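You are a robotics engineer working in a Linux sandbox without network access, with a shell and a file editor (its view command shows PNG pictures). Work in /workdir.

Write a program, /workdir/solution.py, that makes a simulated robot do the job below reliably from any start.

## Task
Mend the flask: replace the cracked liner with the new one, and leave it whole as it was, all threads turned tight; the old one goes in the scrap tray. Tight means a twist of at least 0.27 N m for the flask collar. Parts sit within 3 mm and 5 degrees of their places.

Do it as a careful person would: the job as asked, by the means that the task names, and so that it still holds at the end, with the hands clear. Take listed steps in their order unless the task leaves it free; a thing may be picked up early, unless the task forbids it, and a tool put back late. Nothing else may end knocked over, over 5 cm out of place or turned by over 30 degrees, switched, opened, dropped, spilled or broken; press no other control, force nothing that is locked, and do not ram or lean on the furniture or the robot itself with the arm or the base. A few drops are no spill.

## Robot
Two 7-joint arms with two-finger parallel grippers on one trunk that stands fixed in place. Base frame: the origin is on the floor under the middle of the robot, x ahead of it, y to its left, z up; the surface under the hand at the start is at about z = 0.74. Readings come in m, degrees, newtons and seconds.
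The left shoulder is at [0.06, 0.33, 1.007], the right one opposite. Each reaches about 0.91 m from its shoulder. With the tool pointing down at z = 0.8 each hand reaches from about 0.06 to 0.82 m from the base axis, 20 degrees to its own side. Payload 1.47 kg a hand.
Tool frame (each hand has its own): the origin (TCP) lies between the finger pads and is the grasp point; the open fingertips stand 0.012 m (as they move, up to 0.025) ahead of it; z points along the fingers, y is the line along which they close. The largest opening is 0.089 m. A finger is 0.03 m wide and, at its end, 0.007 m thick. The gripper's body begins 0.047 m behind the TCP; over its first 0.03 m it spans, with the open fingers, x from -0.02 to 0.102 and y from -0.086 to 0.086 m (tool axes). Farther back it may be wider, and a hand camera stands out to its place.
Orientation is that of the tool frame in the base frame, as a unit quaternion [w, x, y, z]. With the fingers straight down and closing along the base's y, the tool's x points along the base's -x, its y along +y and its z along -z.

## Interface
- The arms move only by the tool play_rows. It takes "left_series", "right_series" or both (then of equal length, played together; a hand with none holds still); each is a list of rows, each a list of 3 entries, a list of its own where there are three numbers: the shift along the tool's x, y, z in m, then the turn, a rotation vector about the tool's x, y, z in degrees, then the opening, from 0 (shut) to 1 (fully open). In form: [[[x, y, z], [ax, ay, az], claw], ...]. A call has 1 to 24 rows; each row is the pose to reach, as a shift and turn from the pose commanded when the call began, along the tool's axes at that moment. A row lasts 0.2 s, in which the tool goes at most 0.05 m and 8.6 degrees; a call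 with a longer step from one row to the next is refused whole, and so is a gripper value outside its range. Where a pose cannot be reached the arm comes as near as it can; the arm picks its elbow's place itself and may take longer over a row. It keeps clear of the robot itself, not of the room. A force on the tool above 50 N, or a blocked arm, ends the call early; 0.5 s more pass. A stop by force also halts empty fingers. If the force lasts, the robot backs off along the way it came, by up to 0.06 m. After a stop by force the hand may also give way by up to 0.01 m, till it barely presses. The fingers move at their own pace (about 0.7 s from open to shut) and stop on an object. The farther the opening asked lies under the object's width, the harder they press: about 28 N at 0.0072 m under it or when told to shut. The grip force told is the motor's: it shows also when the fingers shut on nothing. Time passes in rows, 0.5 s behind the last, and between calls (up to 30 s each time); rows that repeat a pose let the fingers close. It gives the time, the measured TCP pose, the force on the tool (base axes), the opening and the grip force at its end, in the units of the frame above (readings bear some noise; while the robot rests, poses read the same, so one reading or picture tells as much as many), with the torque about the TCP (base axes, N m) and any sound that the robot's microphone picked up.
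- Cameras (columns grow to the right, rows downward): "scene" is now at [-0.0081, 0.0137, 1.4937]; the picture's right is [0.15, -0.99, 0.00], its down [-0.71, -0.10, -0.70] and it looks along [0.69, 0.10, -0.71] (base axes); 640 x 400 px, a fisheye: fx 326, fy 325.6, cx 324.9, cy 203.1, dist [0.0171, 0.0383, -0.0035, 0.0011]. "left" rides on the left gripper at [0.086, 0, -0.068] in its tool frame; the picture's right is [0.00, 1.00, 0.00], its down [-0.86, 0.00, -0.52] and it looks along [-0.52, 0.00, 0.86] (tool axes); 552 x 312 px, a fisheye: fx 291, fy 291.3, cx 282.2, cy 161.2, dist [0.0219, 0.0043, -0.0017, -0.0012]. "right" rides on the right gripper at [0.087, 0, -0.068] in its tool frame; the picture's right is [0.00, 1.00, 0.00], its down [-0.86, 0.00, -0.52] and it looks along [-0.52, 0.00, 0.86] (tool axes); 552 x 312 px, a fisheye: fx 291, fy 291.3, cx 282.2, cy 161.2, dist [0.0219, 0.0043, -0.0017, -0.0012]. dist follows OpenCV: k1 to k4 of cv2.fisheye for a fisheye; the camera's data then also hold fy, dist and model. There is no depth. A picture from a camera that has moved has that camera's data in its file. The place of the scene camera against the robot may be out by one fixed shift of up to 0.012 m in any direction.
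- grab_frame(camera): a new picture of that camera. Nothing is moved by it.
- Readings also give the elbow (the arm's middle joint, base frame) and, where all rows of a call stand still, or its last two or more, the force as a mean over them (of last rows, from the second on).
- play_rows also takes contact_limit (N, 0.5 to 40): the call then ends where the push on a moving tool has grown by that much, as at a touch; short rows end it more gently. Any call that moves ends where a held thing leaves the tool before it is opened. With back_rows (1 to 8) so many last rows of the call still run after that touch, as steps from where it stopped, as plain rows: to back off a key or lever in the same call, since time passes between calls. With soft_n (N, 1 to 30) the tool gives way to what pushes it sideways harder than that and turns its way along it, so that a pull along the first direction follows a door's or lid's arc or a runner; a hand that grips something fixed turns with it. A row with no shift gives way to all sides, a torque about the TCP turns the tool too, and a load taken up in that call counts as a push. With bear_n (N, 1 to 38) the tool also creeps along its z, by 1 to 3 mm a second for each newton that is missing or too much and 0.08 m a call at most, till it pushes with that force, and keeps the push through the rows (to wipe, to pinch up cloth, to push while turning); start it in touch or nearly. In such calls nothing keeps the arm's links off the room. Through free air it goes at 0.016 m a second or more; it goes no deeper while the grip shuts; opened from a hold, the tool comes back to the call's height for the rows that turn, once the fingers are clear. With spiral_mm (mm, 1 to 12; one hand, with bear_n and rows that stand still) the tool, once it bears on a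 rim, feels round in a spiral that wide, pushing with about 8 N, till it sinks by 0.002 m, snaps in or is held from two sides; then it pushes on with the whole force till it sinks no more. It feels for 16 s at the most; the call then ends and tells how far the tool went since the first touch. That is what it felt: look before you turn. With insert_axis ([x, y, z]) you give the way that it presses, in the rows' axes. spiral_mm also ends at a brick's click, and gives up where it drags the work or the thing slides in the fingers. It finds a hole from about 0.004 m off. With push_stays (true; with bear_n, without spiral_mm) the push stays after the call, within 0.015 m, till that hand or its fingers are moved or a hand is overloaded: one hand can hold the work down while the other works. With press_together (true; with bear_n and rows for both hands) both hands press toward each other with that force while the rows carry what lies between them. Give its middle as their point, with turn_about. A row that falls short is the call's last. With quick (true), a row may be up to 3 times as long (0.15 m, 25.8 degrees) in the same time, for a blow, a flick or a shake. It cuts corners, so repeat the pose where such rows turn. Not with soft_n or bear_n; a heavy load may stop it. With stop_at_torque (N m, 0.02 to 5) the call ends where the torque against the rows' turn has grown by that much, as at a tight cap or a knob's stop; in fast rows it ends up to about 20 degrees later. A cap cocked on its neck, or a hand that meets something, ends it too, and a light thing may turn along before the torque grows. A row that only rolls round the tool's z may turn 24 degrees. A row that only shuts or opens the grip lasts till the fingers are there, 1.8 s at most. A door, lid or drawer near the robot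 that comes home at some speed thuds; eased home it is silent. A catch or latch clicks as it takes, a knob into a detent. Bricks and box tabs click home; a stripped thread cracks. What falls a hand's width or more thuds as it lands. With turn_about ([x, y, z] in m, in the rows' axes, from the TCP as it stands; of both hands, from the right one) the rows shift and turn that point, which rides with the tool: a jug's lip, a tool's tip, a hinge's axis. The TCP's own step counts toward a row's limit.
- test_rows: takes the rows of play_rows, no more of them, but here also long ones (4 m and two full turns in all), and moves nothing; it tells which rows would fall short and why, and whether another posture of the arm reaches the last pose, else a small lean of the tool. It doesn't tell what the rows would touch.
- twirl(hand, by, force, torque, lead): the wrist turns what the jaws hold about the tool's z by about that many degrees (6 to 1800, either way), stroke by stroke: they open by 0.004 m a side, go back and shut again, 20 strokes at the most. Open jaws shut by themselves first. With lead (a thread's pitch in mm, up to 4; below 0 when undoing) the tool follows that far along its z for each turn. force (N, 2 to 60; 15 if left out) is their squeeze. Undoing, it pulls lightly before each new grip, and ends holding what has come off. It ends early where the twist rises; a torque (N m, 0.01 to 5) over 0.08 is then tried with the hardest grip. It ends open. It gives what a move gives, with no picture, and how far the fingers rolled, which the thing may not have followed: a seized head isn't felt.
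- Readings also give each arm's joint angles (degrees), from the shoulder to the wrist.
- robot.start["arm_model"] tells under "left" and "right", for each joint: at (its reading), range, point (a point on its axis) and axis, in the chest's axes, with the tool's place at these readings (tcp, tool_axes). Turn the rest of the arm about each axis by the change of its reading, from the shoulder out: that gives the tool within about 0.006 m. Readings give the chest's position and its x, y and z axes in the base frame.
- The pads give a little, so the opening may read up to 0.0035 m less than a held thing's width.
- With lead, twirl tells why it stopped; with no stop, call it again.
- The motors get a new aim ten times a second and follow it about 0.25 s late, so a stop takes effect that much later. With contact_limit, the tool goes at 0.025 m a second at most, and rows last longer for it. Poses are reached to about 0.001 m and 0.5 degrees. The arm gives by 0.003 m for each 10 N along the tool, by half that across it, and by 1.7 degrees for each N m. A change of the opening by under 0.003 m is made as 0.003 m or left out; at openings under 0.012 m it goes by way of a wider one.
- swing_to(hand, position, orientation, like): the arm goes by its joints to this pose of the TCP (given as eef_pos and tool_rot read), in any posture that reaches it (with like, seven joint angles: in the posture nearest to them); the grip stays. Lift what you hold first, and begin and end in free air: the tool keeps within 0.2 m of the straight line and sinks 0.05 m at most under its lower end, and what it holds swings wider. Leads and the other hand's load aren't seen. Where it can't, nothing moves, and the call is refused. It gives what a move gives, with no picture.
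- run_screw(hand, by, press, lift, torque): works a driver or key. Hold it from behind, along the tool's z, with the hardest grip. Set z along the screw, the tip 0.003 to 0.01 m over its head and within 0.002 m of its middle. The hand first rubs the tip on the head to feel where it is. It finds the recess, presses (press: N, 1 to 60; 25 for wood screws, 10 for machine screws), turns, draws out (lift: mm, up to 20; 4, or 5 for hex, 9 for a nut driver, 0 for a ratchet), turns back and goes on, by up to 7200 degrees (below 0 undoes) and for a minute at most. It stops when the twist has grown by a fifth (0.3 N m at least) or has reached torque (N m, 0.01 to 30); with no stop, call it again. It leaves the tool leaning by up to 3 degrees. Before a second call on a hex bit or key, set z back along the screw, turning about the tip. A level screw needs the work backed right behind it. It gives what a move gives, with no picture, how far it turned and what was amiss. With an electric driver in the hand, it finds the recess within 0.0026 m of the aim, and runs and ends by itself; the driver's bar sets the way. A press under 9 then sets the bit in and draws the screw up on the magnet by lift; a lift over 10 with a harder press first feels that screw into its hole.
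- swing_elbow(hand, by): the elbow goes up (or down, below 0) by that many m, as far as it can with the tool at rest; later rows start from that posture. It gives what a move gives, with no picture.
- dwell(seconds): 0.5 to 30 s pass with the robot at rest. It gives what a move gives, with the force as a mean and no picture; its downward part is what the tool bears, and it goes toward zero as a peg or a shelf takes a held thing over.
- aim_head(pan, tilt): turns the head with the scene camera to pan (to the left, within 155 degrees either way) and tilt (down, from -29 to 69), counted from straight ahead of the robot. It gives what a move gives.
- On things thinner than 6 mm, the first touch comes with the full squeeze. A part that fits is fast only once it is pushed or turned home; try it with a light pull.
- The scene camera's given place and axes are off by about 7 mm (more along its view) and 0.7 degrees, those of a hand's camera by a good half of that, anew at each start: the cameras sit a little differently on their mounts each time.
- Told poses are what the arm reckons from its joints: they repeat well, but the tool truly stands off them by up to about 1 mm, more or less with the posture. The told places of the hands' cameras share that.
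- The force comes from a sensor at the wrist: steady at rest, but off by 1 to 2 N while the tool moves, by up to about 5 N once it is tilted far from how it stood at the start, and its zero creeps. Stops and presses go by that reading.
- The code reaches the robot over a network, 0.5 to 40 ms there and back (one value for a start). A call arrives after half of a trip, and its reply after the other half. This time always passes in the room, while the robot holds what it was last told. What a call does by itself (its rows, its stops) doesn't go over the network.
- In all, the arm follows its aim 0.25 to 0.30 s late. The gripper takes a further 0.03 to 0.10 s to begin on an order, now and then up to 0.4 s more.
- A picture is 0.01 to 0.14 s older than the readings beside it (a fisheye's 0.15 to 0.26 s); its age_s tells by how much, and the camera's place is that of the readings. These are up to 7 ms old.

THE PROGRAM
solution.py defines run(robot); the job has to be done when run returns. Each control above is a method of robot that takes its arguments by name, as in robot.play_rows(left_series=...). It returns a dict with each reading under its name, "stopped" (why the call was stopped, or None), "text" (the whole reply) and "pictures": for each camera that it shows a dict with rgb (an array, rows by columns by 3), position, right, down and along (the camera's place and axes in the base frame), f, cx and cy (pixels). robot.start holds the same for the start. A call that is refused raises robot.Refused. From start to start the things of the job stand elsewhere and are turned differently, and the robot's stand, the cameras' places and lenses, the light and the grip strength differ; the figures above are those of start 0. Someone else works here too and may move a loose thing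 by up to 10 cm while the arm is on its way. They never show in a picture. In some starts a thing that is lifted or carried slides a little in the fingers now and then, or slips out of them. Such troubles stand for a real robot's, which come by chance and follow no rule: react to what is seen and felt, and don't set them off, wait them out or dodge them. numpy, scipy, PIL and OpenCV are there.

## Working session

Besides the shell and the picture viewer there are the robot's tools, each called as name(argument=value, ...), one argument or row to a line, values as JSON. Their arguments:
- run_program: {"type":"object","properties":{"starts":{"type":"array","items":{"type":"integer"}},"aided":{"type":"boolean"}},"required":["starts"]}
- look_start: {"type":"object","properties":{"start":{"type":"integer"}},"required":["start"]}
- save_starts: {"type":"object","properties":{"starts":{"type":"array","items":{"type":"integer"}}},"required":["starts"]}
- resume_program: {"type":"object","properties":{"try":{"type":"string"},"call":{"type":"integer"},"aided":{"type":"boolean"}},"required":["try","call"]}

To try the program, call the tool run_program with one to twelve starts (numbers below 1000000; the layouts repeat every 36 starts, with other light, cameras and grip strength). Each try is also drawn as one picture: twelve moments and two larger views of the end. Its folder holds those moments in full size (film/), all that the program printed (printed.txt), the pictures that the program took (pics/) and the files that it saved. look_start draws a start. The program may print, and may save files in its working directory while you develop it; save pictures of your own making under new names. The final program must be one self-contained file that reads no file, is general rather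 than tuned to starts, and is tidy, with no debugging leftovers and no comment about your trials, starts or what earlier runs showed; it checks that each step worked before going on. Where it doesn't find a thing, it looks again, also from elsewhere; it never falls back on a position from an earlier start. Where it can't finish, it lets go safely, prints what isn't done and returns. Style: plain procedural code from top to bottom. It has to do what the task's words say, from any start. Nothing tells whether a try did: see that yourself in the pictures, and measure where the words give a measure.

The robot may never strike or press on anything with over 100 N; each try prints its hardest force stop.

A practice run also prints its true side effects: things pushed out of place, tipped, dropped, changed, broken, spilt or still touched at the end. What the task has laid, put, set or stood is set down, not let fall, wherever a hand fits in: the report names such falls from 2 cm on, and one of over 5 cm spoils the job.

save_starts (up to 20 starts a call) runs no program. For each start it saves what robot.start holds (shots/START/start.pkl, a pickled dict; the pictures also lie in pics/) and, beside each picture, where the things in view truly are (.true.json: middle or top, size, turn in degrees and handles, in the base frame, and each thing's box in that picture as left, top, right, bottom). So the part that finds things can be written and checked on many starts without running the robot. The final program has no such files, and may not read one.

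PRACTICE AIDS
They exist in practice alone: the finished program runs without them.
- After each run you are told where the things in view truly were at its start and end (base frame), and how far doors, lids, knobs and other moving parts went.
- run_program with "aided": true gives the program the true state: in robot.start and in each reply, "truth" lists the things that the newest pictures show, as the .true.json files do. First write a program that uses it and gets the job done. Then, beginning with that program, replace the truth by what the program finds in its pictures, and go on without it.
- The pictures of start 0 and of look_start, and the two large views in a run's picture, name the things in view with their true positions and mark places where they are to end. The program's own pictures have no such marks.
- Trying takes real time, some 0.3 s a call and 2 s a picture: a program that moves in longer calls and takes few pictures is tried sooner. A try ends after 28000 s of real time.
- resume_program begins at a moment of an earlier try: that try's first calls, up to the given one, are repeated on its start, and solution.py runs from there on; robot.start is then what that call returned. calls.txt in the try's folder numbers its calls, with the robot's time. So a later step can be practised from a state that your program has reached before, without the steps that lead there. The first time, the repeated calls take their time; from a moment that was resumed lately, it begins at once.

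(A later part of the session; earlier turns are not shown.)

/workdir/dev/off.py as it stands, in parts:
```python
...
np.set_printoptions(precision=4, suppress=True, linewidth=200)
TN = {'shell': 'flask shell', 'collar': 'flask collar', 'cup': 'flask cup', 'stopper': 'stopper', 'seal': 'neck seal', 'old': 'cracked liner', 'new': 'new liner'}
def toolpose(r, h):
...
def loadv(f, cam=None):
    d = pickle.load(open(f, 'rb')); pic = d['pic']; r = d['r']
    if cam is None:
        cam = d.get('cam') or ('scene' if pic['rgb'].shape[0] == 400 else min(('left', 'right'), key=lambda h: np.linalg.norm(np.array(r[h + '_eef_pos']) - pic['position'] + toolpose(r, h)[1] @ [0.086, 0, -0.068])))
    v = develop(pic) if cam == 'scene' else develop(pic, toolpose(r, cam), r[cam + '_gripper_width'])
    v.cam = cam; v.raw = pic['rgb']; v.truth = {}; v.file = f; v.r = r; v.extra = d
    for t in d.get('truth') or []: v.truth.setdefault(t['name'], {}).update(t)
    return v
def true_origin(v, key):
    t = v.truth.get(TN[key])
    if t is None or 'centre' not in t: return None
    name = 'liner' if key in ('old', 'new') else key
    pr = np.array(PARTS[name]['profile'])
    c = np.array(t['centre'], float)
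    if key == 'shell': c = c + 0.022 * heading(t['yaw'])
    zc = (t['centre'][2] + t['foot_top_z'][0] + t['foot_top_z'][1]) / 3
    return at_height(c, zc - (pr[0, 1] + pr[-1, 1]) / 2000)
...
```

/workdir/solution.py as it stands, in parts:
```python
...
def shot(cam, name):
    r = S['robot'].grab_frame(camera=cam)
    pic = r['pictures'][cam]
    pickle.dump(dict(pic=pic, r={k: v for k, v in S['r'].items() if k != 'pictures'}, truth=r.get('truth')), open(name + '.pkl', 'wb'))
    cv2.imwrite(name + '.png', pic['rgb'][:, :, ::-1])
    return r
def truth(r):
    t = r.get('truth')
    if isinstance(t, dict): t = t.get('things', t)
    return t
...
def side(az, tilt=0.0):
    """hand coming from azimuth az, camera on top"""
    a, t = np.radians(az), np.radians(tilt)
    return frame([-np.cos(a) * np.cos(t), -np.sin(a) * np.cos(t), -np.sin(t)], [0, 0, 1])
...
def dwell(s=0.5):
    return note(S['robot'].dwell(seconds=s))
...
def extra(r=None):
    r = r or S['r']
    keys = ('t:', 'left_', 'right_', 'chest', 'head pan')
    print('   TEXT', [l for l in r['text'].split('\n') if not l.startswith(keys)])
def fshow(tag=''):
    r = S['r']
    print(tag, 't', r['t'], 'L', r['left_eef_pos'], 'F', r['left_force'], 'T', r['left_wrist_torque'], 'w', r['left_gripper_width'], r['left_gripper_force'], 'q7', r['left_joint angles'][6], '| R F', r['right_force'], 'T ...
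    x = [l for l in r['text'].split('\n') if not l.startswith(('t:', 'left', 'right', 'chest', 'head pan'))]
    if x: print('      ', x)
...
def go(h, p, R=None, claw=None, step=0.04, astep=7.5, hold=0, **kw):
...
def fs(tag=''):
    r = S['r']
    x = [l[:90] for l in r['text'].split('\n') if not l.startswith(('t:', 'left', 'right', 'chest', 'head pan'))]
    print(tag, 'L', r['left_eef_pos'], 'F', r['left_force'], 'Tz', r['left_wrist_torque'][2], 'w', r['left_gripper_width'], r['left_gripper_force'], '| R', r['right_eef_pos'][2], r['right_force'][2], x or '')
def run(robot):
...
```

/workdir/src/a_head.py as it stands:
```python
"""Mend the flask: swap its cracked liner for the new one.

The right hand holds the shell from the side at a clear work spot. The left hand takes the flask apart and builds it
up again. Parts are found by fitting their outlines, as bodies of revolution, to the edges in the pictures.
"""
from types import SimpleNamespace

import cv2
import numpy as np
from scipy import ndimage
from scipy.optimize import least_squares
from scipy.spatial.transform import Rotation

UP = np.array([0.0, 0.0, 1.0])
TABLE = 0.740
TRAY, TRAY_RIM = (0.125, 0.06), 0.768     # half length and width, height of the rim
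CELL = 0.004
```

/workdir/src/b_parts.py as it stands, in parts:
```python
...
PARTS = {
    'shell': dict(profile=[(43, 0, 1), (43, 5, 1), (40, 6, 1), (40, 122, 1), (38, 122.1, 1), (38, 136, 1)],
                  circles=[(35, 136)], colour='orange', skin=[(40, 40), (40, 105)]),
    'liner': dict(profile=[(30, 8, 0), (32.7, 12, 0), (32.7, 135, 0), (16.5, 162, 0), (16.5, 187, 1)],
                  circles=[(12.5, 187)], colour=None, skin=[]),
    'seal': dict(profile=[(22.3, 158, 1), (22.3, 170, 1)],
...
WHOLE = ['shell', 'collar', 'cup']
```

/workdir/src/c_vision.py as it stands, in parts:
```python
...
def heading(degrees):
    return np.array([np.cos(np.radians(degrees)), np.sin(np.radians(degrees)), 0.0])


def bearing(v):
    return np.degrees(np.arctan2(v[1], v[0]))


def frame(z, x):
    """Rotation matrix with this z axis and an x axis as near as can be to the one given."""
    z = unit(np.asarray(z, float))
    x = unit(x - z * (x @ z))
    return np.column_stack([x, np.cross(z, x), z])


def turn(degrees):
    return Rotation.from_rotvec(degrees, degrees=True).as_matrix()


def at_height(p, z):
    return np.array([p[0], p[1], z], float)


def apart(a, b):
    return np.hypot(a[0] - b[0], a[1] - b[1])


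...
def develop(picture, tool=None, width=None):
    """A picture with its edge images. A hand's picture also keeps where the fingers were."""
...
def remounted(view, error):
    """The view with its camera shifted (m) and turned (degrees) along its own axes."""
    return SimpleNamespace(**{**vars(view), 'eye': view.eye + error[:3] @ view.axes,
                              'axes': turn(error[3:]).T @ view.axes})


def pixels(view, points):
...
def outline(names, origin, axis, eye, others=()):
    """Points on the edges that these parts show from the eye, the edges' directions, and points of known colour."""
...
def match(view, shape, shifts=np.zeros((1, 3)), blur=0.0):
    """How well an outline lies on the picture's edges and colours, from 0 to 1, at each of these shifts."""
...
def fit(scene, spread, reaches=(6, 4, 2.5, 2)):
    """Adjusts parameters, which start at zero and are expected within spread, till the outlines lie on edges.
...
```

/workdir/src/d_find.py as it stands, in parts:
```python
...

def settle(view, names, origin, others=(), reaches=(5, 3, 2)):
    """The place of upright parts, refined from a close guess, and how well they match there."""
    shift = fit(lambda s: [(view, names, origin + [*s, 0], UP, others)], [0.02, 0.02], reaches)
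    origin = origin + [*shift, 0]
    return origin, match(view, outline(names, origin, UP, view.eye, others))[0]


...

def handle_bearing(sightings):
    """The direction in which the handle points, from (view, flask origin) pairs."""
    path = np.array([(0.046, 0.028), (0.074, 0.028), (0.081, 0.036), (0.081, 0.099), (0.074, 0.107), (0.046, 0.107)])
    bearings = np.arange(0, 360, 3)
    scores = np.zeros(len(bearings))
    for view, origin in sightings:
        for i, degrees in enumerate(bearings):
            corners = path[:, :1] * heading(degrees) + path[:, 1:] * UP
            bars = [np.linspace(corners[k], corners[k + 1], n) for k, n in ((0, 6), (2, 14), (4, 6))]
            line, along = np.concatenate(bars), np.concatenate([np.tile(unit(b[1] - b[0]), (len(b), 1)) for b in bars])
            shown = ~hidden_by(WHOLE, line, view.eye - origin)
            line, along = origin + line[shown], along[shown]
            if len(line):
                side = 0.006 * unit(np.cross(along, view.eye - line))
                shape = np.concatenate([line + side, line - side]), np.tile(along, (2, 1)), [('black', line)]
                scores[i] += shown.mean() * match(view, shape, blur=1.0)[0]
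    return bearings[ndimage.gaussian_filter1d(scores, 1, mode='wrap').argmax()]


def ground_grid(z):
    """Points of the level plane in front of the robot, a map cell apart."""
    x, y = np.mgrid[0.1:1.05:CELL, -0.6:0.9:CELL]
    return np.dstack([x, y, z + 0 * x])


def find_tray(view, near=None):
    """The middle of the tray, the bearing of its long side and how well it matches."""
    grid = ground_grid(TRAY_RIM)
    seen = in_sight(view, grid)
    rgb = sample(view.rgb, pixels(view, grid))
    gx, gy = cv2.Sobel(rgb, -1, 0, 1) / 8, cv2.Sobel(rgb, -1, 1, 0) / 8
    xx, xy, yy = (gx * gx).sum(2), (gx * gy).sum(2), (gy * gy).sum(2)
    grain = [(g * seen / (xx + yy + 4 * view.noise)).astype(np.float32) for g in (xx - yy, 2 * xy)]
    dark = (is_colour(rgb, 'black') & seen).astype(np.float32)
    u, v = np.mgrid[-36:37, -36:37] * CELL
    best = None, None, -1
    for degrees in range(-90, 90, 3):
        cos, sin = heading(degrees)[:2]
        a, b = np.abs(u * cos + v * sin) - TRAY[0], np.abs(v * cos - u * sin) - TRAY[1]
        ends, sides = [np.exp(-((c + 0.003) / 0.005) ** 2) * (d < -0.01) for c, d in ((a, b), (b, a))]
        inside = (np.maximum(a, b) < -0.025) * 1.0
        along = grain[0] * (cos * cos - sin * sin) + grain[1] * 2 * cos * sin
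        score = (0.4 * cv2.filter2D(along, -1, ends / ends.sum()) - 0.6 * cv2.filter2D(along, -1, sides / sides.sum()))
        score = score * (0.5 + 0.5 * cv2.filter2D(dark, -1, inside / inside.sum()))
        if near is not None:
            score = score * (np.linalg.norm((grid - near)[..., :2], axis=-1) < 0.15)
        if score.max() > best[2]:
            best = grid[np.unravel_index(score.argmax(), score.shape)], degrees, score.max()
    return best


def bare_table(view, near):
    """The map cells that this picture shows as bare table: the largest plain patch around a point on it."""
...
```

View /workdir/tmp/m.png

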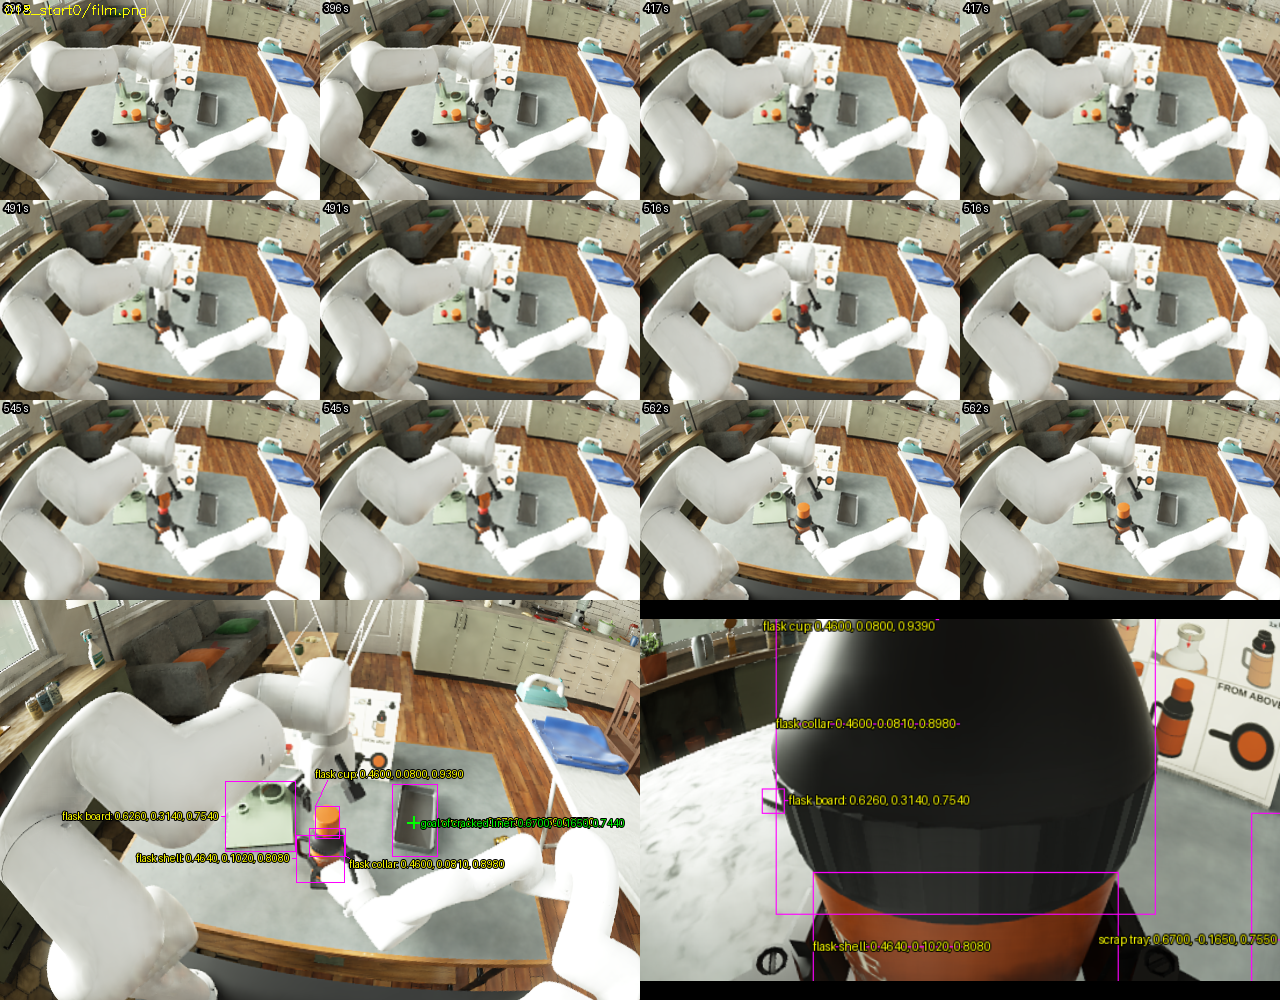

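```bash
cd /workdir && python3 - <<'E'
s = open('src/d_find.py').read()
a = s.index('def settle'); b = s.index('def handle_bearing')
s = s[:a] + '''def settle(views, names, origin):
    """The place of upright parts, refined from a close guess, and how well they match there."""
    shift = fit(lambda s: [(v, names, origin + [*s, 0], UP, ()) for v in views], [0.02, 0.02], (5, 3, 2))
    origin = origin + [*shift, 0]
    return origin, best_views([match(v, outline(names, origin, UP, v.eye)) for v in views])[0]


def best_views(scores):
    """The mean over the better half of the views, since not every view shows every place."""
    return np.sort(scores, axis=0)[len(scores) // 2:].mean(0)


def search(views, names, middle, radius):
    """The best place for upright parts within radius of middle, and how well they match there."""
    top = middle + UP * np.mean([PARTS[n]['profile'][-1][1] for n in names]) / 1000
    step = 2.5 * np.mean([np.linalg.norm(v.eye - top) / v.focal[0] for v in views])
    cell = step * (np.mgrid[:13, :13, :1].reshape(3, -1).T - [6, 6, 0])
    count = int(np.ceil(radius / (13 * step) - 0.5))
    found = []
    for tile in 13 * step * np.mgrid[-count:count + 1, -count:count + 1, :1].reshape(3, -1).T:
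        if np.linalg.norm(tile) < radius + 9 * step:
            scores = best_views([match(v, outline(names, middle + tile, UP, v.eye), cell, 1.5) for v in views])
            found.append((scores.max(), middle + tile + cell[scores.argmax()]))
    found.sort(key=lambda f: -f[0])
    return max((settle(views, names, origin) for _, origin in found[:4]), key=lambda f: f[1])


def mounting_error(views, names, origins):
    """How a hand camera truly sits, from differently turned views of standing parts; and where these stand."""
    middle = np.mean(origins, axis=0)
    guesses = fit(lambda x: [(v, names, origin + [*x[2 * i:2 * i + 2], 0], UP, ())
                             for i, (v, origin) in enumerate(zip(views, origins))], [0.01] * 2 * len(views), (3,))
    marks = [outline(names, origin + [*shift, 0], UP, v.eye)[0] - origin - [*shift, 0]
             for v, origin, shift in zip(views, origins, guesses.reshape(-1, 2))]
    spread = np.array([0.004] * 3 + [0.5] * 3 + [0.02] * 2)

    def misses(x):
        x = x * spread
        return np.concatenate([x / spread] + [
            (pixels(remounted(v, x), middle + [*x[6:], 0] + m[::8]) - pixels(v, origin + m[::8])).ravel() / 3
            for v, origin, m in zip(views, origins, marks)])

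    rough = least_squares(misses, np.zeros(8)).x * spread
    x = rough + fit(lambda d: [(remounted(v, rough + d), names, middle + [*(rough + d)[6:], 0], UP, ()) for v in views],
                    spread, (5, 3, 2, 2))
    return x[:6], middle + [*x[6:], 0]


''' + s[b:]
a = s.index('    guesses = fit('); b = s.index('    spread = np.array([0.004] * 3')
s = s[:a] + '    marks = [outline(names, origin, UP, v.eye)[0] - origin for v, origin in zip(views, origins)]\n' + s[b:]
open('src/d_find.py', 'w').write(s)
s = open('src/c_vision.py').read()
s = s.replace("turn(error[3:]).T", "turn(error[3:6]).T")
open('src/c_vision.py', 'w').write(s)
E
cat >> src/a_head.py <<'E'
SHOULDER = {'left': np.array([0.06, 0.33, 1.007]), 'right': np.array([0.06, -0.33, 1.007])}
WIDE = 0.0889                             # the grippers' full opening
SIDE_GRIP = TABLE + 0.080                 # the fingers pass between the handle's bars at this height
SIDE_POSTURE = [-28, 76, 60, 130, 153, 62, 125]   # right arm with its wrist housing turned up, off the table
LEAN = 30                                 # the left hand leans by this much to reach the liners


class Stuck(Exception):
    """The job cannot go on."""


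class Lost(Exception):
    """What the hand held has left it."""


now = SimpleNamespace()
E
cat >> src/b_parts.py <<'E'

# For each loose thing: its part, the grasp point's height over the flask's foot and the width between the fingers.
THINGS = {
    'cup': ('cup', 0.209, 0.0553),
    'stopper': ('stopper', 0.2205, 0.0392),
    'collar': ('collar', 0.202, 0.048),
    'seal': ('seal', 0.1835, 0.0427),
    'old liner': ('liner', 0.191, 0.0329),
    'new liner': ('liner', 0.191, 0.0329),
}
E
cat > src/e_move.py <<'E'


# ---------------------------------------------------------------- moving

def tool(hand):
    w, x, y, z = now.reading[hand + '_tool_rot']
    return np.array(now.reading[hand + '_eef_pos'], float), Rotation.from_quat([x, y, z, w]).as_matrix()


def width(hand):
    return now.reading[hand + '_gripper_width']


def pointing(degrees, lean=0):
    """Fingers down, with the camera on the side of this bearing; leaning lifts the fingertips toward that side."""
    return frame(heading(degrees) * np.sin(np.radians(lean)) - UP * np.cos(np.radians(lean)), heading(degrees))


def sideways(degrees):
    """Fingers level and the camera on top, for a hand that comes from this bearing."""
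    return frame(-heading(degrees), UP)


def outward(p, hand='left'):
    return bearing(p - SHOULDER[hand])


def wrap(degrees):
    return (degrees + 180) % 360 - 180


def move(hand, p, R=None, step=0.04, touch=None, **options):
    """Moves the tool straight to a pose, ending at a touch of so many newtons. Tells whether it got there."""
    p0, R0 = now.aim[hand]
    R = R0 if R is None else R
    shift, spin = (p - p0) @ R0, Rotation.from_matrix(R0.T @ R).as_rotvec(degrees=True)
    count = int(np.ceil(max(np.linalg.norm(shift) / step, np.linalg.norm(spin) / 7.5, 1) - 1e-6))
    shares = np.arange(1, min(count, 24) + 1) / count
    rows = [[(shift * s).tolist(), (spin * s).tolist(), now.opening[hand] / WIDE] for s in shares]
    if touch:
        options['contact_limit'] = touch
    now.reading = now.robot.play_rows(**{hand + '_series': rows}, **options)
    share = shares[-1]
    if now.reading['stopped'] and shift @ shift > 1e-8:
        share = (tool(hand)[0] - p0) @ (p - p0) / (shift @ shift)
    now.aim[hand] = p0 + share * (p - p0), R0 @ turn(spin * share)
    astray = np.linalg.norm(tool(hand)[0] - now.aim[hand][0]) > 0.012
    if astray:
        now.aim[hand] = tool(hand)
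    if now.held[hand] and has_left(hand):
        now.held[hand] = None
        raise Lost
    if now.reading['stopped'] or astray:
        return False
    return count <= 24 or move(hand, p, R, step, **options)


def has_left(hand):
    return 'left the' in (now.reading['stopped'] or '') or width(hand) < now.held[hand].width - 0.008


def shift_by(hand, offset, **options):
    return move(hand, now.aim[hand][0] + offset, **options)


def rise_to(z, **options):
    p = now.aim['left'][0]
    return p[2] >= z or move('left', at_height(p, z), **options)


def swing(hand, p, R, like=None):
    """Takes an empty hand through free air to a pose, in a posture well inside the joints' ranges."""
    if like is None:
        like = [-outward(p), -10, 0, 110, 0, 70, wrap(bearing(R[:, 0]) - outward(p))]
    x, y, z, w = Rotation.from_matrix(R).as_quat().tolist()
    try:
        now.reading = now.robot.swing_to(hand=hand, position=[float(v) for v in p], orientation=[w, x, y, z],
                                         like=[float(v) for v in like])
    except now.robot.Refused:
        return False
    now.aim[hand] = tool(hand) if now.reading['stopped'] else (np.array(p, float), R)
    return not now.reading['stopped']


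def travel(p, R):
    """Takes the left hand across to a pose, turning it the way round that its wrist allows."""
    p0, R0 = now.aim['left']
    start, end = (outward(a) + wrap(bearing(b[:, 0]) - outward(a)) for a, b in ((p0, R0), (p, R)))
    if not now.held['left'] and swing('left', p, R):
        return
    halfway = abs(end - start) < 120 or move('left', (p0 + p) / 2, turn(UP * (end - start) / 2) @ R0, step=0.03)
    if not (halfway and move('left', p, R, step=0.03)):
        raise Stuck('the left hand could not get to where it was needed')


def grip(hand, opening):
    now.opening[hand] = min(opening, WIDE)
    now.reading = now.robot.play_rows(**{hand + '_series': [[[0, 0, 0], [0, 0, 0], now.opening[hand] / WIDE]]})


def release(hand, opening):
    now.held[hand] = None
    grip(hand, opening)


def look(camera):
    now.reading = now.robot.dwell(seconds=0.5)
    picture = now.robot.grab_frame(camera=camera)['pictures'][camera]
    if camera == 'scene':
        return develop(picture)
    return remounted(develop(picture, tool(camera), width(camera)), now.mount[camera])
E
cat > src/f_plan.py <<'E'


# ---------------------------------------------------------------- choosing places

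def extent(thing):
    """The radius of a loose thing and the heights of its foot and top over its origin."""
    profile = np.array(PARTS[THINGS[thing][0]]['profile']) / 1000
    return profile[:, 0].max(), profile[0, 1], profile[-1, 1]


def from_tray(points):
    along = heading(now.tray[1])
    offset = points - now.tray[0]
    return np.hypot(np.maximum(np.abs(offset @ along) - TRAY[0], 0),
                    np.maximum(np.abs(offset @ np.cross(UP, along)) - TRAY[1], 0))


def from_line(points, a, b):
    way = (b - a)[:2]
    offset = (points - a)[..., :2]
    share = np.clip(offset @ way / (way @ way + 1e-9), 0, 1)
    return np.linalg.norm(offset - share[..., None] * way, axis=-1)


def bare_spots(radius):
    """Points of the table with at least this much bare table around them."""
    return ground_grid(TABLE)[::2, ::2][ndimage.distance_transform_edt(now.bare)[::2, ::2] * CELL > radius]


def obstacles(but):
    """What stands about, with the right hand, as upright cylinders (place, radius, top)."""
    things = [(origin, extent(t)[0], origin[2] + extent(t)[2]) for t, origin in now.places.items() if t != but]
    arm = [(now.flask + s * heading(now.side), r, TABLE + 0.19)
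           for s, r in ((0, 0.055), (0.06, 0.09), (0.13, 0.07), (0.2, 0.07), (0.27, 0.07))]
    return things + arm + [(now.flask + 0.08 * heading(now.handle), 0.015, TABLE + 0.115)]


def hand_bearing(thing, origin):
    """The bearing for the left hand's camera that leaves most room for taking a thing here, and that room."""
    z = origin[2] + THINGS[thing][1]
    rolls = np.arange(-140, 141, 10)
    angles = np.radians(outward(origin) + rolls)
    room = np.full(len(rolls), 0.04)
    for place, radius, top in obstacles(thing):
        dx, dy = (place - origin)[:2]
        x, y = dx * np.cos(angles) + dy * np.sin(angles), np.abs(dy * np.cos(angles) - dx * np.sin(angles))
        boxes = [(-0.016, 0.016, 0.07)] + [(-0.05, 0.05, 0.088), (0, 0.11, 0.035)] * int(top > z + 0.03)
        for low, high, half in boxes:
            room = np.minimum(room, np.hypot(x - np.clip(x, low, high), np.maximum(y - half, 0)) - radius)
    best = (room - 2e-5 * np.abs(rolls + 40)).argmax()
    return outward(origin) + rolls[best], room[best]


def work_spot(home):
    """A clear place for the flask that both hands reach well."""
    spots = bare_spots(0.055)
    spots = spots[(spots[:, 0] > 0.36) & (from_tray(spots) > 0.09)
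                  & (np.linalg.norm((spots - now.places['new liner'])[:, :2], axis=1) > 0.19)]
    cost = np.linalg.norm(spots - [0.44, 0.08, TABLE], axis=1)
    if not len(spots) or cost.min() > 0.15:
        raise Stuck('there is no clear spot to work at')
    return spots[cost.argmin()]


def parking_spot(thing):
    """The origin at which to stand a thing: on bare table near the flask, with room for the hand."""
    radius, foot, _ = extent(thing)
    tall = THINGS[thing][0] == 'liner'
    spots = bare_spots(max(radius + 0.025, 0.05))
    reach = np.linalg.norm((spots - SHOULDER['left'])[:, :2], axis=1)
    spots = spots[(reach > (0.40 if tall else 0.27)) & (reach < (0.72 if tall else 0.60))]
    room = np.linalg.norm((spots - now.flask)[:, :2], axis=1) - 0.19
    for other, origin in now.places.items():
        if other != thing:
            gap = 0.17 if tall or THINGS[other][0] == 'liner' else radius + extent(other)[0] + 0.045
            room = np.minimum(room, np.linalg.norm((spots - origin)[:, :2], axis=1) - gap)
    if tall:
        room = np.minimum(room, from_line(spots, now.flask, now.home) - 0.17)
        if 'new liner' in now.places and thing != 'new liner':
            room = np.minimum(room, from_line(spots, now.flask, now.places['new liner']) - 0.13)
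    cost = np.linalg.norm(spots - now.flask, axis=1) + 20 * np.maximum(-room, 0)
    for i in np.argsort(cost)[:400]:
        origin = spots[i] - UP * foot
        if room[i] > -0.03 and (tall or hand_bearing(thing, origin)[1] > 0.02):
            return origin
    raise Stuck('there is no room to put the %s down' % thing)
E
cat > src/g_job.py <<'E'


# ---------------------------------------------------------------- the survey

def fold_away(hand):
    if hand == 'left':
        return swing('left', np.array([0.22, 0.68, 1.15]), pointing(335), [-65, -20, 0, 110, 0, 90, -90])
    return swing('right', np.array([0.30, -0.55, 1.15]), pointing(137), [-40, -20, 0, 110, 0, 90, -170])


def look_down(x, y):
    """A picture straight down on this point from well above everything."""
    travel(np.array([x - 0.04, y, 1.13]), pointing(0, 31))
    return look('left')


def survey():
    """Finds the flask, the tray, the new liner and the bare table."""
    fold_away('left')
    fold_away('right')
    now.reading = now.robot.aim_head(pan=12, tilt=52)
    scene = look('scene')
    views = [look_down(x, y) for x, y in ((0.42, 0.52), (0.66, 0.52), (0.66, 0.25), (0.42, 0.16))]
    now.flask, score = search([scene], WHOLE, np.array([0.6, 0.05, TABLE]), 0.45)
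    if score < 0.5:
        raise Stuck('the flask was not found')
    now.tray = find_tray(scene, now.flask)
    now.places['new liner'], score = search(views, ['liner'], np.array([0.64, 0.38, TABLE + 0.001]), 0.28)
    now.bare = bare_table(views[0], np.array([0.42, 0.52, TABLE])) | bare_table(views[3], np.array([0.40, 0.16, TABLE]))
    now.sightings = [(v, search([v], WHOLE, now.flask, 0.03)[0]) for v in (scene, views[2], views[3])]
    now.handle = handle_bearing(now.sightings)
    travel(np.array([0.40, 0.52, 1.13]), pointing(0, 31))


# ---------------------------------------------------------------- the right hand and the shell

def side_to_come_from():
    """The bearing from which the right hand reaches the flask and stays clear of its handle."""
    natural = outward(now.flask, 'right') + 180
    return min((natural + d for d in range(-30, 31) if abs(wrap(natural + d - now.handle)) >= 90),
               key=lambda d: abs(d - natural))


def spot_flask(camera):
    view = look(camera)
    for radius in (0.02, 0.15):
        origin, score = search([view], WHOLE, now.flask, radius)
        if score > 0.5:
            return view, origin
    raise Stuck('the flask is not where it was seen')


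def grasp_shell():
    now.side = side_to_come_from()
    back = heading(now.side)
    R = sideways(now.side)
    if not swing('right', at_height(now.flask + 0.14 * back, 0.97), R @ turn([0, -12, 0]), SIDE_POSTURE):
        raise Stuck('the right hand does not reach the flask')
    sightings = []
    for distance, z, roll in ((0.14, 0.95, -30), (0.14, 0.95, 30), (0.10, 0.90, 0)):
        move('right', at_height(now.flask + distance * back, z), R @ turn([0, 0, roll]))
        sightings.append(spot_flask('right'))
    views, origins = zip(*sightings)
    now.mount['right'], now.flask = mounting_error(views, WHOLE, origins)
    move('right', at_height(now.flask + 0.075 * back, SIDE_GRIP + 0.02), R)
    if not move('right', at_height(now.flask + 0.075 * back, SIDE_GRIP), touch=5, step=0.004):
        raise Stuck('something is in the way of the right hand')
    now.flask = spot_flask('right')[1]
    move('right', at_height(now.flask + 0.065 * back, SIDE_GRIP))
    if not move('right', at_height(now.flask, SIDE_GRIP), touch=3, step=0.004):
        raise Stuck('the right hand touched the flask too early')
    grip('right', 0)
    if abs(width('right') - 0.0794) > 0.003:
        raise Stuck('the right hand did not get the shell')
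    now.held['right'] = SimpleNamespace(width=width('right'))


def carry_flask(to, side):
    """Carries the flask just above the table and sets it down."""
    over_tray = from_tray(np.linspace(now.flask, to, 20)).min() < 0.06
    z = SIDE_GRIP + (0.04 if over_tray else 0.018)
    move('right', at_height(now.flask, z), step=0.01)
    if not move('right', at_height(to, z), sideways(side), step=0.02):
        raise Stuck('the flask could not be carried')
    if move('right', at_height(to, SIDE_GRIP - 0.012), step=0.002, touch=3):
        raise Stuck('the flask found no table under it')
    release('right', WIDE)
    now.flask, now.handle, now.side = at_height(to, TABLE), now.handle + side - now.side, side


def set_up_flask():
    grasp_shell()
    now.home, now.home_side = now.flask, now.side
    spot = work_spot(now.flask)
    carry_flask(spot, outward(spot, 'right') + 180)
    move('right', at_height(now.flask, SIDE_GRIP))
    grip('right', 0)
    now.held['right'] = SimpleNamespace(width=width('right'))
    now.stack = ['shell', 'liner', 'seal', 'collar', 'stopper', 'cup']


def put_flask_back():
    carry_flask(now.home, now.home_side)
    move('right', at_height(now.flask + 0.075 * heading(now.side), SIDE_GRIP + 0.003), step=0.01)
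    move('right', at_height(now.flask + 0.14 * heading(now.side), 0.97), step=0.02)
    shift_by('right', np.array([-0.02, -0.10, 0.08]))
    fold_away('right')


def calibrate_left():
    sightings = []
    for roll, z in ((150, 1.0), (60, 1.0), (-30, 1.0), (-120, 1.0), (-120, 1.08), (60, 1.08)):
        travel(at_height(now.flask, z + 0.02), pointing(outward(now.flask) + roll))
        sightings.append(spot_flask('left'))
    views, origins = zip(*sightings)
    now.mount['left'], now.flask = mounting_error(views, WHOLE, origins)


# ---------------------------------------------------------------- the left hand and the loose parts

def hand_pose(thing, origin):
    """The left hand's orientation for taking or standing a thing here."""
    if THINGS[thing][0] == 'liner':
        return pointing(outward(origin), LEAN)
    return pointing(now.side if apart(origin, now.flask) < 0.02 else hand_bearing(thing, origin)[0])


def go_over(thing, origin, R):
    """Brings the left hand, with what it holds, over everything else to above a thing's place."""
    hang = THINGS[thing][1] - extent(thing)[1] if now.held['left'] else 0.03
    z = TABLE + (0.155 if now.held['left'] and hang > 0.1 else 0.24) + hang
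    rise_to(z)
    travel(at_height(origin, z), R)


def close_on(thing, origin, R):
    """Lowers the open left hand around a thing and grips it. Tells whether it has it."""
    part, height, size = THINGS[thing]
    move('left', origin + UP * (height + 0.04), R)
    if not move('left', origin + UP * height, touch=3, step=0.004):
        return False
    grip('left', size - 0.0002 if part == 'seal' else 0)
    if abs(width('left') - size) > 0.004:
        grip('left', size + 0.025)
        return False
    p, R = tool('left')
    now.held['left'] = SimpleNamespace(thing=thing, width=width('left'), origin=(origin - p) @ R * [1, 0, 1], axis=UP @ R)
    return True


def see_held():
    """Measures how the part sits in the left hand. Gives its origin and axis as they stand now."""
    held = now.held['left']
    names, height = [THINGS[held.thing][0]], THINGS[held.thing][1] - 0.015
    view = look('left')
    p, R = view.tool

    def pose(x):
        axis = turn([x[3], x[4], 0]) @ held.axis
        return p + R @ (held.origin + x[:3] + height * (held.axis - axis)), R @ axis

    def scored(start):
        x = start + fit(lambda d: [(view, names, *pose(start + d), ())], [0.004, 0.0005, 0.004, 0.3, 3], (5, 3, 2))
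        return match(view, outline(names, *pose(x), view.eye))[0], x

    shifts = np.mgrid[-14:15, :1, -14:15].reshape(3, -1).T * 0.0012
    starts = [np.zeros(5)]
    for tilt in (-16, -8, 0, 8, 16):
        x = np.array([0, 0, 0, 0, tilt])
        scores = match(view, outline(names, *pose(x), view.eye), shifts @ R.T, 1.5)
        starts.append(np.array([*shifts[scores.argmax()], 0, tilt]))
    results = [scored(start) for start in starts]
    score, x = max(results, key=lambda r: r[0] + 0.04 * (r is results[0]))
    origin, axis = pose(x)
    held.origin, held.axis, held.score = (origin - p) @ R, axis @ R, score
    return origin, axis


def line_up(target):
    """Moves the left hand so that the held part stands upright with its origin at the target."""
    origin, axis = see_held()
    p, R = now.aim['left']
    tilt = np.cross(axis, UP)
    upright = turn(np.degrees(tilt))
    return move('left', p + target - tool('left')[0] - upright @ (origin - tool('left')[0]), upright @ R, step=0.01)


def held_origin():
    p, R = tool('left')
    return p + R @ now.held['left'].origin


def stand(thing, origin):
    """Sets the held thing down with its origin here, by touch, and lets go."""
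    R = hand_pose(thing, origin)
    go_over(thing, origin, R)
    move('left', origin + UP * (THINGS[thing][1] + 0.045), R, step=0.03)
    line_up(origin + UP * 0.012)
    if thing == 'seal':
        shift_by('left', -UP * 0.0115, step=0.002, touch=2)
    elif shift_by('left', -UP * 0.03, step=0.0015, touch=2):
        raise Stuck('the %s found nothing to stand on' % thing)
    now.places[thing] = at_height(held_origin(), origin[2])
    release('left', THINGS[thing][2] + 0.02)
    shift_by('left', UP * 0.06, step=0.02)


def locate(thing):
    """Looks at a standing thing from just above it till the hand is over it."""
    part, height, size = THINGS[thing]
    for _ in range(4):
        origin = now.places[thing]
        R = hand_pose(thing, origin)
        if apart(now.aim['left'][0], origin) > 0.01:
            go_over(thing, origin, R)
        move('left', origin + UP * (height + 0.06), R)
        view = look('left')
        found, score = search([view], [part], origin, 0.01)
        if score < 0.45:
            move('left', origin + UP * (height + 0.16), R)
            found, score = search([look('left')], [part], origin, 0.13)
        now.places[thing] = found
        if apart(found, origin) < 0.012 and score >= 0.45:
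            return found, R
    raise Stuck('the %s was not found' % thing)


def fetch(thing):
    grip('left', THINGS[thing][2] + 0.025)
    for _ in range(3):
        if close_on(thing, *locate(thing)):
            shift_by('left', UP * 0.02, step=0.005)
            del now.places[thing]
            return
        shift_by('left', UP * 0.06)
    raise Stuck('the %s could not be picked up' % thing)


def see_flask():
    """Measures the flask's axis, with the left hand above it."""
    now.flask, score = search([look('left')], now.stack, now.flask, 0.005)
    return score


def take_off(thing):
    """Takes the topmost part off the flask and stands it on the table."""
    part, height, size = THINGS[thing]
    R = hand_pose(thing, now.flask)
    grip('left', size + 0.025)
    go_over(thing, now.flask, R)
    move('left', now.flask + UP * (height + 0.05))
    see_flask()
    if not close_on(thing, now.flask, R):
        raise Stuck('the %s could not be gripped' % thing)
    if thing == 'collar':
        unscrew()
    clear = {'cup': 0.045, 'stopper': 0.03, 'collar': 0.075, 'seal': 0.04, 'liner': 0.14}[part]
    shift_by('left', UP * 0.012, step=0.002)
    shift_by('left', UP * (clear - 0.012), step=0.008)
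    now.stack.remove(part)
    stand(thing, parking_spot(thing))


def unscrew():
    held = now.held['left']
    for _ in range(3):
        now.reading = now.robot.twirl(hand='left', by=-1500, force=25, lead=-3)
        now.aim['left'] = tool('left')
        if 'come off' in now.reading['text']:
            now.opening['left'] = 0
            return
    raise Stuck('the collar did not come off')


def put_on(thing):
    """Fetches a part and lowers it into its place in the flask."""
    part, height, size = THINGS[thing]
    fetch(thing)
    entry = {'cup': 0.037, 'stopper': 0.021, 'collar': 0.066, 'seal': 0.03, 'liner': 0.129}[part]
    seat = {'cup': 0.0, 'stopper': 0.007, 'collar': 0.010, 'seal': 0.0, 'liner': 0.0}[part]
    R = hand_pose(thing, now.flask)
    go_over(thing, now.flask, R)
    move('left', now.flask + UP * (height + entry + 0.02))
    line_up(now.flask + UP * (entry + 0.008))
    if part == 'liner':
        look('right')
    line_up(now.flask + UP * (entry + 0.004))
    shift_by('left', -UP * (entry + 0.004 + (0 if part == 'seal' else 0.006)), step=0.002, touch=3)
    if held_origin()[2] - TABLE > seat + 0.003 and part != 'seal':
        feel_in()
    if held_origin()[2] - TABLE > seat + 0.003:
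        raise Stuck('the %s did not go in' % thing)
    if part == 'stopper':
        press_home()
    if part == 'collar':
        screw_tight()
    release('left', size + 0.02)
    now.stack.append(part)
    shift_by('left', UP * 0.05, step=0.01)
    see_flask()


def feel_in():
    down = (-UP @ now.aim['left'][1]).tolist()
    now.reading = now.robot.play_rows(left_series=[[[0, 0, 0], [0, 0, 0], 0]] * 4, bear_n=8, spiral_mm=5, insert_axis=down)
    now.aim['left'] = tool('left')
    move('left', now.aim['left'][0] - UP * (held_origin()[2] - TABLE + 0.006), step=0.002, touch=4)


def press_home():
    zero = now.reading['left_force'][2]
    for _ in range(30):
        shift_by('left', -UP * 0.002)
        if now.reading['left_force'][2] - zero > 20 and held_origin()[2] - TABLE < 0.0015:
            break
    now.aim['left'] = now.aim['left']
    move('left', tool('left')[0] + UP * 0.0005)


def screw_tight():
    now.held['left'] = None
    for _ in range(3):
        now.reading = now.robot.twirl(hand='left', by=1500, force=25, lead=3, torque=0.42)
        now.aim['left'] = tool('left')
        if 'torque asked' in now.reading['text']:
            return
    raise Stuck('the collar did not get tight')


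def scrap_old_liner():
    fetch('old liner')
    middle, degrees, _ = now.tray
    spots = middle + np.linspace(-0.07, 0.07, 15)[:, None] * heading(degrees)
    reach = np.linalg.norm((spots - SHOULDER['left'])[:, :2], axis=1)
    spot = spots[(np.abs(np.linspace(-0.07, 0.07, 15)) + 10 * np.maximum(reach - 0.72, 0)).argmin()]
    z = TABLE + 0.155 + 0.183
    rise_to(z)
    way = np.array([min(now.flask[0] - 0.16, 0.45), now.flask[1], z])
    travel(way, pointing(outward(way), LEAN))
    stand('old liner', at_height(spot, TABLE + 0.004 - 0.008))
    rise_to(1.08)
    travel(np.array([0.40, 0.40, 1.13]), pointing(0, 31))


def run(robot):
    hands = ('left', 'right')
    now.robot, now.reading = robot, robot.start
    now.aim = {hand: tool(hand) for hand in hands}
    now.opening = {hand: WIDE for hand in hands}
    now.held = {hand: None for hand in hands}
    now.mount = {hand: np.zeros(6) for hand in hands}
    now.places = {}
    try:
        survey()
        set_up_flask()
        calibrate_left()
        for thing in ('cup', 'stopper', 'collar', 'seal', 'old liner'):
            take_off(thing)
        for thing in ('new liner', 'seal', 'collar', 'stopper', 'cup'):
            put_on(thing)
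        rise_to(1.1)
        travel(np.array([0.40, 0.50, 1.13]), pointing(0, 31))
        put_flask_back()
        scrap_old_liner()
        print('done')
    except (Stuck, Lost) as trouble:
        print('Not done:', repr(trouble))
E
python3 - <<'E'
s = open('/workdir/src/d_find.py').read()
s = s.replace("def find_tray(view, near=None):", "def find_tray(view, near):").replace("""        if near is not None:
            score = score * (np.linalg.norm((grid - near)[..., :2], axis=-1) < 0.15)
""", """        score = score * (np.linalg.norm((grid - near)[..., :2], axis=-1) < 0.45)
""")
open('/workdir/src/d_find.py', 'w').write(s)
E
cat > dev/shim.py <<'E'


# ================= DEV SHIM (not part of the final program)
import pickle as _pk, inspect as _ins, traceback as _tb
np.set_printoptions(precision=4, suppress=True, linewidth=200)
_D = SimpleNamespace(n=0, truth={}, log=[], calls=0)
_TN = {'shell': 'flask shell', 'collar': 'flask collar', 'cup': 'flask cup', 'stopper': 'stopper', 'seal': 'neck seal', 'old liner': 'cracked liner', 'new liner': 'new liner'}
def _log(*a):
    _D.log.append('%5.0f #%d ' % (now.reading['t'] if hasattr(now, 'reading') else 0, _D.calls) + ' '.join(str(x) for x in a))
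def _true(key):
    t = _D.truth.get(_TN[key])
    if t is None or 'centre' not in t: return None
    pr = np.array(PARTS[key.split()[-1]]['profile']); c = np.array(t['centre'], float)
    if key == 'shell': c = c + 0.022 * heading(t['yaw'])
    return at_height(c, (t['centre'][2] + sum(t['foot_top_z'])) / 3 - (pr[0, 1] + pr[-1, 1]) / 2000)
def _err(key, p, axis=UP):
    t = _true(key); pr = np.array(PARTS[key.split()[-1]]['profile']); mid = (pr[0, 1] + pr[-1, 1]) / 2000
    return 'no truth' if t is None else 'err %s tilt %s' % (np.round((p + mid * (axis - UP) - t) * 1000, 1), _D.truth[_TN[key]].get('tilt'))
class _Robot:
    def __init__(s, r): s.r = r; s.start = r.start; s.Refused = r.Refused
    def __getattr__(s, k):
        f = getattr(s.r, k)
        def g(**kw):
            who = [x.function for x in _ins.stack(0)[1:6] if not x.function.startswith('_') and x.function != 'w']
            try: r = f(**kw)
            except s.r.Refused as e:
                _log('REFUSED', k, who, str(e)[:200], kw.get('position')); raise
            _D.calls += 1
            if k == 'grab_frame':
                _D.truth = {}
                for t in r.get('truth') or []: _D.truth.setdefault(t['name'], {}).update(t)
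                _D.n += 1; pic = r['pictures'][kw['camera']]
                st = {a: getattr(now, a, None) for a in ('flask', 'stack', 'places', 'side', 'handle', 'mount')}
                st['held'] = vars(now.held['left']) if now.held['left'] else None
                if SAVE: _pk.dump(dict(pic=pic, r={a: v for a, v in now.reading.items() if a not in ('pictures', 'truth')}, truth=r.get('truth'), cam=kw['camera'], who=who, state=st), open('v%03d.pkl' % _D.n, 'wb'))
            else:
                x = [l for l in r['text'].split('\n') if not l.startswith(('t:', 'left', 'right', 'chest', 'head pan', 'truth'))]
                x = [l.replace('the force on the tool changed by as much as was asked', 'TOUCH').replace('; the call ended there', '')[:260] for l in x if l]
                if x: _log('  ', k, who[:3], x, 'L', r['left_eef_pos'], 'w', r['left_gripper_width'], 'R', r['right_eef_pos'])
            return r
        return g
def _wrap(name, after):
    f = globals()[name]
    def w(*a, **k):
        r = f(*a, **k)
        after(r, *a, **k)
        return r
    globals()[name] = w
def _before(name):
    f = globals()[name]
    def w(*a, **k):
        _log('==', name, *[np.round(x, 3) if isinstance(x, np.ndarray) else x for x in a]); return f(*a, **k)
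    globals()[name] = w
exec(_HOOKS)
_run = run
def run(robot):
    try: _run(_Robot(robot))
    except Exception: _log(_tb.format_exc()); print(_tb.format_exc()[-600:])
    open('log.txt', 'w').write('\n'.join(_D.log) + '\n')
E
cat > dev/hooks.py <<'E'
for _n in ('survey', 'set_up_flask', 'calibrate_left', 'take_off', 'put_on', 'put_flask_back', 'scrap_old_liner', 'stand', 'carry_flask', 'feel_in'): _before(_n)
def _h_search(r, views, names, middle, radius):
    key = names[-1]
    if key == 'liner': key = min(('old liner', 'new liner'), key=lambda k: 9 if _true(k) is None else apart(_true(k), r[0]))
    _log('   search v%d' % _D.n, names[-1], len(views), radius, np.round(r[0], 4), 'score %.2f' % r[1], _err(key, r[0]))
_wrap('search', _h_search)
_wrap('mounting_error', lambda r, *a: _log('   mount', np.round(r[0][:3] * 1000, 1), np.round(r[0][3:], 2), r[1], _err('cup', r[1])))
_wrap('see_held', lambda r: _log('   held v%d' % _D.n, now.held['left'].thing, 'score %.2f' % now.held['left'].score, 'in tool', np.round((now.held['left'].origin + THINGS[now.held['left'].thing][1] * now.held['left'].axis) * 1000, 1), 'tilt', np.round(np.degrees(np.cross(UP, r[1]))[:2], 1), _err(now.held['left'].thing, *r)))
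_wrap('handle_bearing', lambda r, *a: _log('   handle', r, 'true', (_D.truth.get('flask shell', {}).get('yaw', -181) + 180)))
_wrap('find_tray', lambda r, *a: _log('   tray', r))
_wrap('close_on', lambda r, *a: _log('   close_on', r, width('left'), now.reading['left_gripper_force'], now.reading['left_joint angles']))
_wrap('grasp_shell', lambda r: _log('   shell', width('right'), now.side, now.reading['right_joint angles']))
_wrap('put_on', lambda r, t: _log('   placed', t, _err(t, now.flask), 'R', now.reading['right_eef_pos'], now.reading['right_force']))
E
cat > build.sh <<'E'
#!/bin/bash
# build.sh dev|nosave|final
cd /workdir
cat src/[a-z]_*.py > solution.py
if [ "$1" != final ]; then
  { echo; [ "$1" = nosave ] && echo "SAVE = False" || echo "SAVE = True"; echo "_HOOKS = r'''"; cat dev/hooks.py; echo "'''"; cat dev/shim.py; } >> solution.py
fi
python3 -c "import ast;ast.parse(open('solution.py').read())" && wc -l solution.py
E
chmod +x build.sh; ./build.sh dev
```

```text
1044 solution.py
```

run_program(
  starts=[1],
  aided=true,
)

```text
start 1: the program ran to its end; ended at 45 s after 30 calls; force stops 0; side effects: none; picture: runs/019_start1/film.png
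truly, at the start (base frame, m): flask shell middle [0.653, 0.039, 0.808], turned -85.0 degrees; new liner middle [0.677, 0.31, 0.838], turned 166.0 degrees; flask cup middle [0.655, 0.017, 0.939], turned -85.0 degrees; flask collar middle [0.655, 0.017, 0.898], turned -85.0 degrees; scrap tray top [0.698, -0.137, 0.744], turned -80.0 degrees; soap bar middle [0.49, -0.31, 0.751], turned -97.0 degrees
truly, at the end (base frame, m): flask shell middle [0.653, 0.039, 0.808], turned -85.0 degrees; new liner middle [0.677, 0.31, 0.838], turned 166.0 degrees; flask cup middle [0.655, 0.017, 0.939], turned -85.0 degrees; flask collar middle [0.655, 0.017, 0.898], turned -85.0 degrees; scrap tray top [0.698, -0.137, 0.744], turned -80.0 degrees; scrap tray middle [0.698, -0.137, 0.755], turned -80.0 degrees; soap bar middle [0.49, -0.31, 0.751], turned -97.0 degrees; mate flask leaflet middle [0.994, 0.087, 0.873], turned -89.0 degrees; brass frog middle [0.63, -0.43, 0.776], turned -93.0 degrees; flask board middle [0.71, 0.37, 0.754], turned -80.0 degrees
Not done: Stuck('something is in the way of the right hand')
```

```bash
cd /workdir && cat runs/019_start1/log.txt; wc -l src/*.py dev/shim.py dev/hooks.py
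```

```text
    0 #0 == survey
   18 #17    search v5 cup 1 0.45 [0.6663 0.0364 0.74  ] score 0.82 err [11.3 19.4  0. ] tilt 0
   18 #17    tray (array([ 0.712, -0.12 ,  0.768]), 9, np.float64(0.5836108163352547))
   18 #17    search v5 liner 4 0.28 [0.6766 0.3147 0.741 ] score 0.50 err [-0.4  4.7  0.5] tilt 0
   18 #17    search v5 cup 1 0.03 [0.6663 0.0364 0.74  ] score 0.82 err [11.3 19.4  0. ] tilt 0
   18 #17    search v5 cup 1 0.03 [0.6555 0.0143 0.74  ] score 0.80 err [ 0.5 -2.7  0. ] tilt 0
   18 #17    search v5 cup 1 0.03 [0.6599 0.0169 0.74  ] score 0.76 err [ 4.9 -0.1  0. ] tilt 0
   18 #17    handle 96 true 95.0
   29 #18 == set_up_flask
   35 #22    search v6 cup 1 0.02 [0.6671 0.0166 0.74  ] score 0.61 err [12.1 -0.4  0. ] tilt 0
   39 #25    search v7 cup 1 0.02 [0.6618 0.0127 0.74  ] score 0.82 err [ 6.8 -4.3  0. ] tilt 0
   42 #28    search v8 cup 1 0.02 [0.6636 0.014  0.74  ] score 0.73 err [ 8.6 -3.   0. ] tilt 0
   42 #28    mount [-6.8  3.2 -1.2] [-0.45 -0.01 -0.24] [0.6552 0.0171 0.74  ] err [ 0.2  0.1 -0. ] tilt 0
   42 #29    play_rows ['move', 'grasp_shell', 'set_up_flask'] ['the right forearm leant on something, up to 30 N', 'stops so far: 1', 'stopped in row 2 (right hand): the arm was blocked (forearm on something outside); the commanded pose is now the measured one'] L [0.4, 0.5194, 1.1298] w 0.0889 R [0.5861, -0.0192, 0.8691]
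   43 #30    play_rows ['move', 'grasp_shell', 'set_up_flask'] ['the right forearm leant on something, up to 55 N', 'hardest press of base, trunk or arm so far: 54 N', 'stops so far: 2', 'stopped in row 3 (right hand): the arm was blocked (forearm on something outside); the commanded pose is now the measured one'] L [0.4, 0.5194, 1.1298] w 0.0889 R [0.5854, -0.0175, 0.8823]
   33 src/a_head.py
   28 src/b_parts.py
  234 src/c_vision.py
  109 src/d_find.py
  111 src/e_move.py
   86 src/f_plan.py
  367 src/g_job.py
   59 dev/shim.py
   13 dev/hooks.py
 1040 total
```

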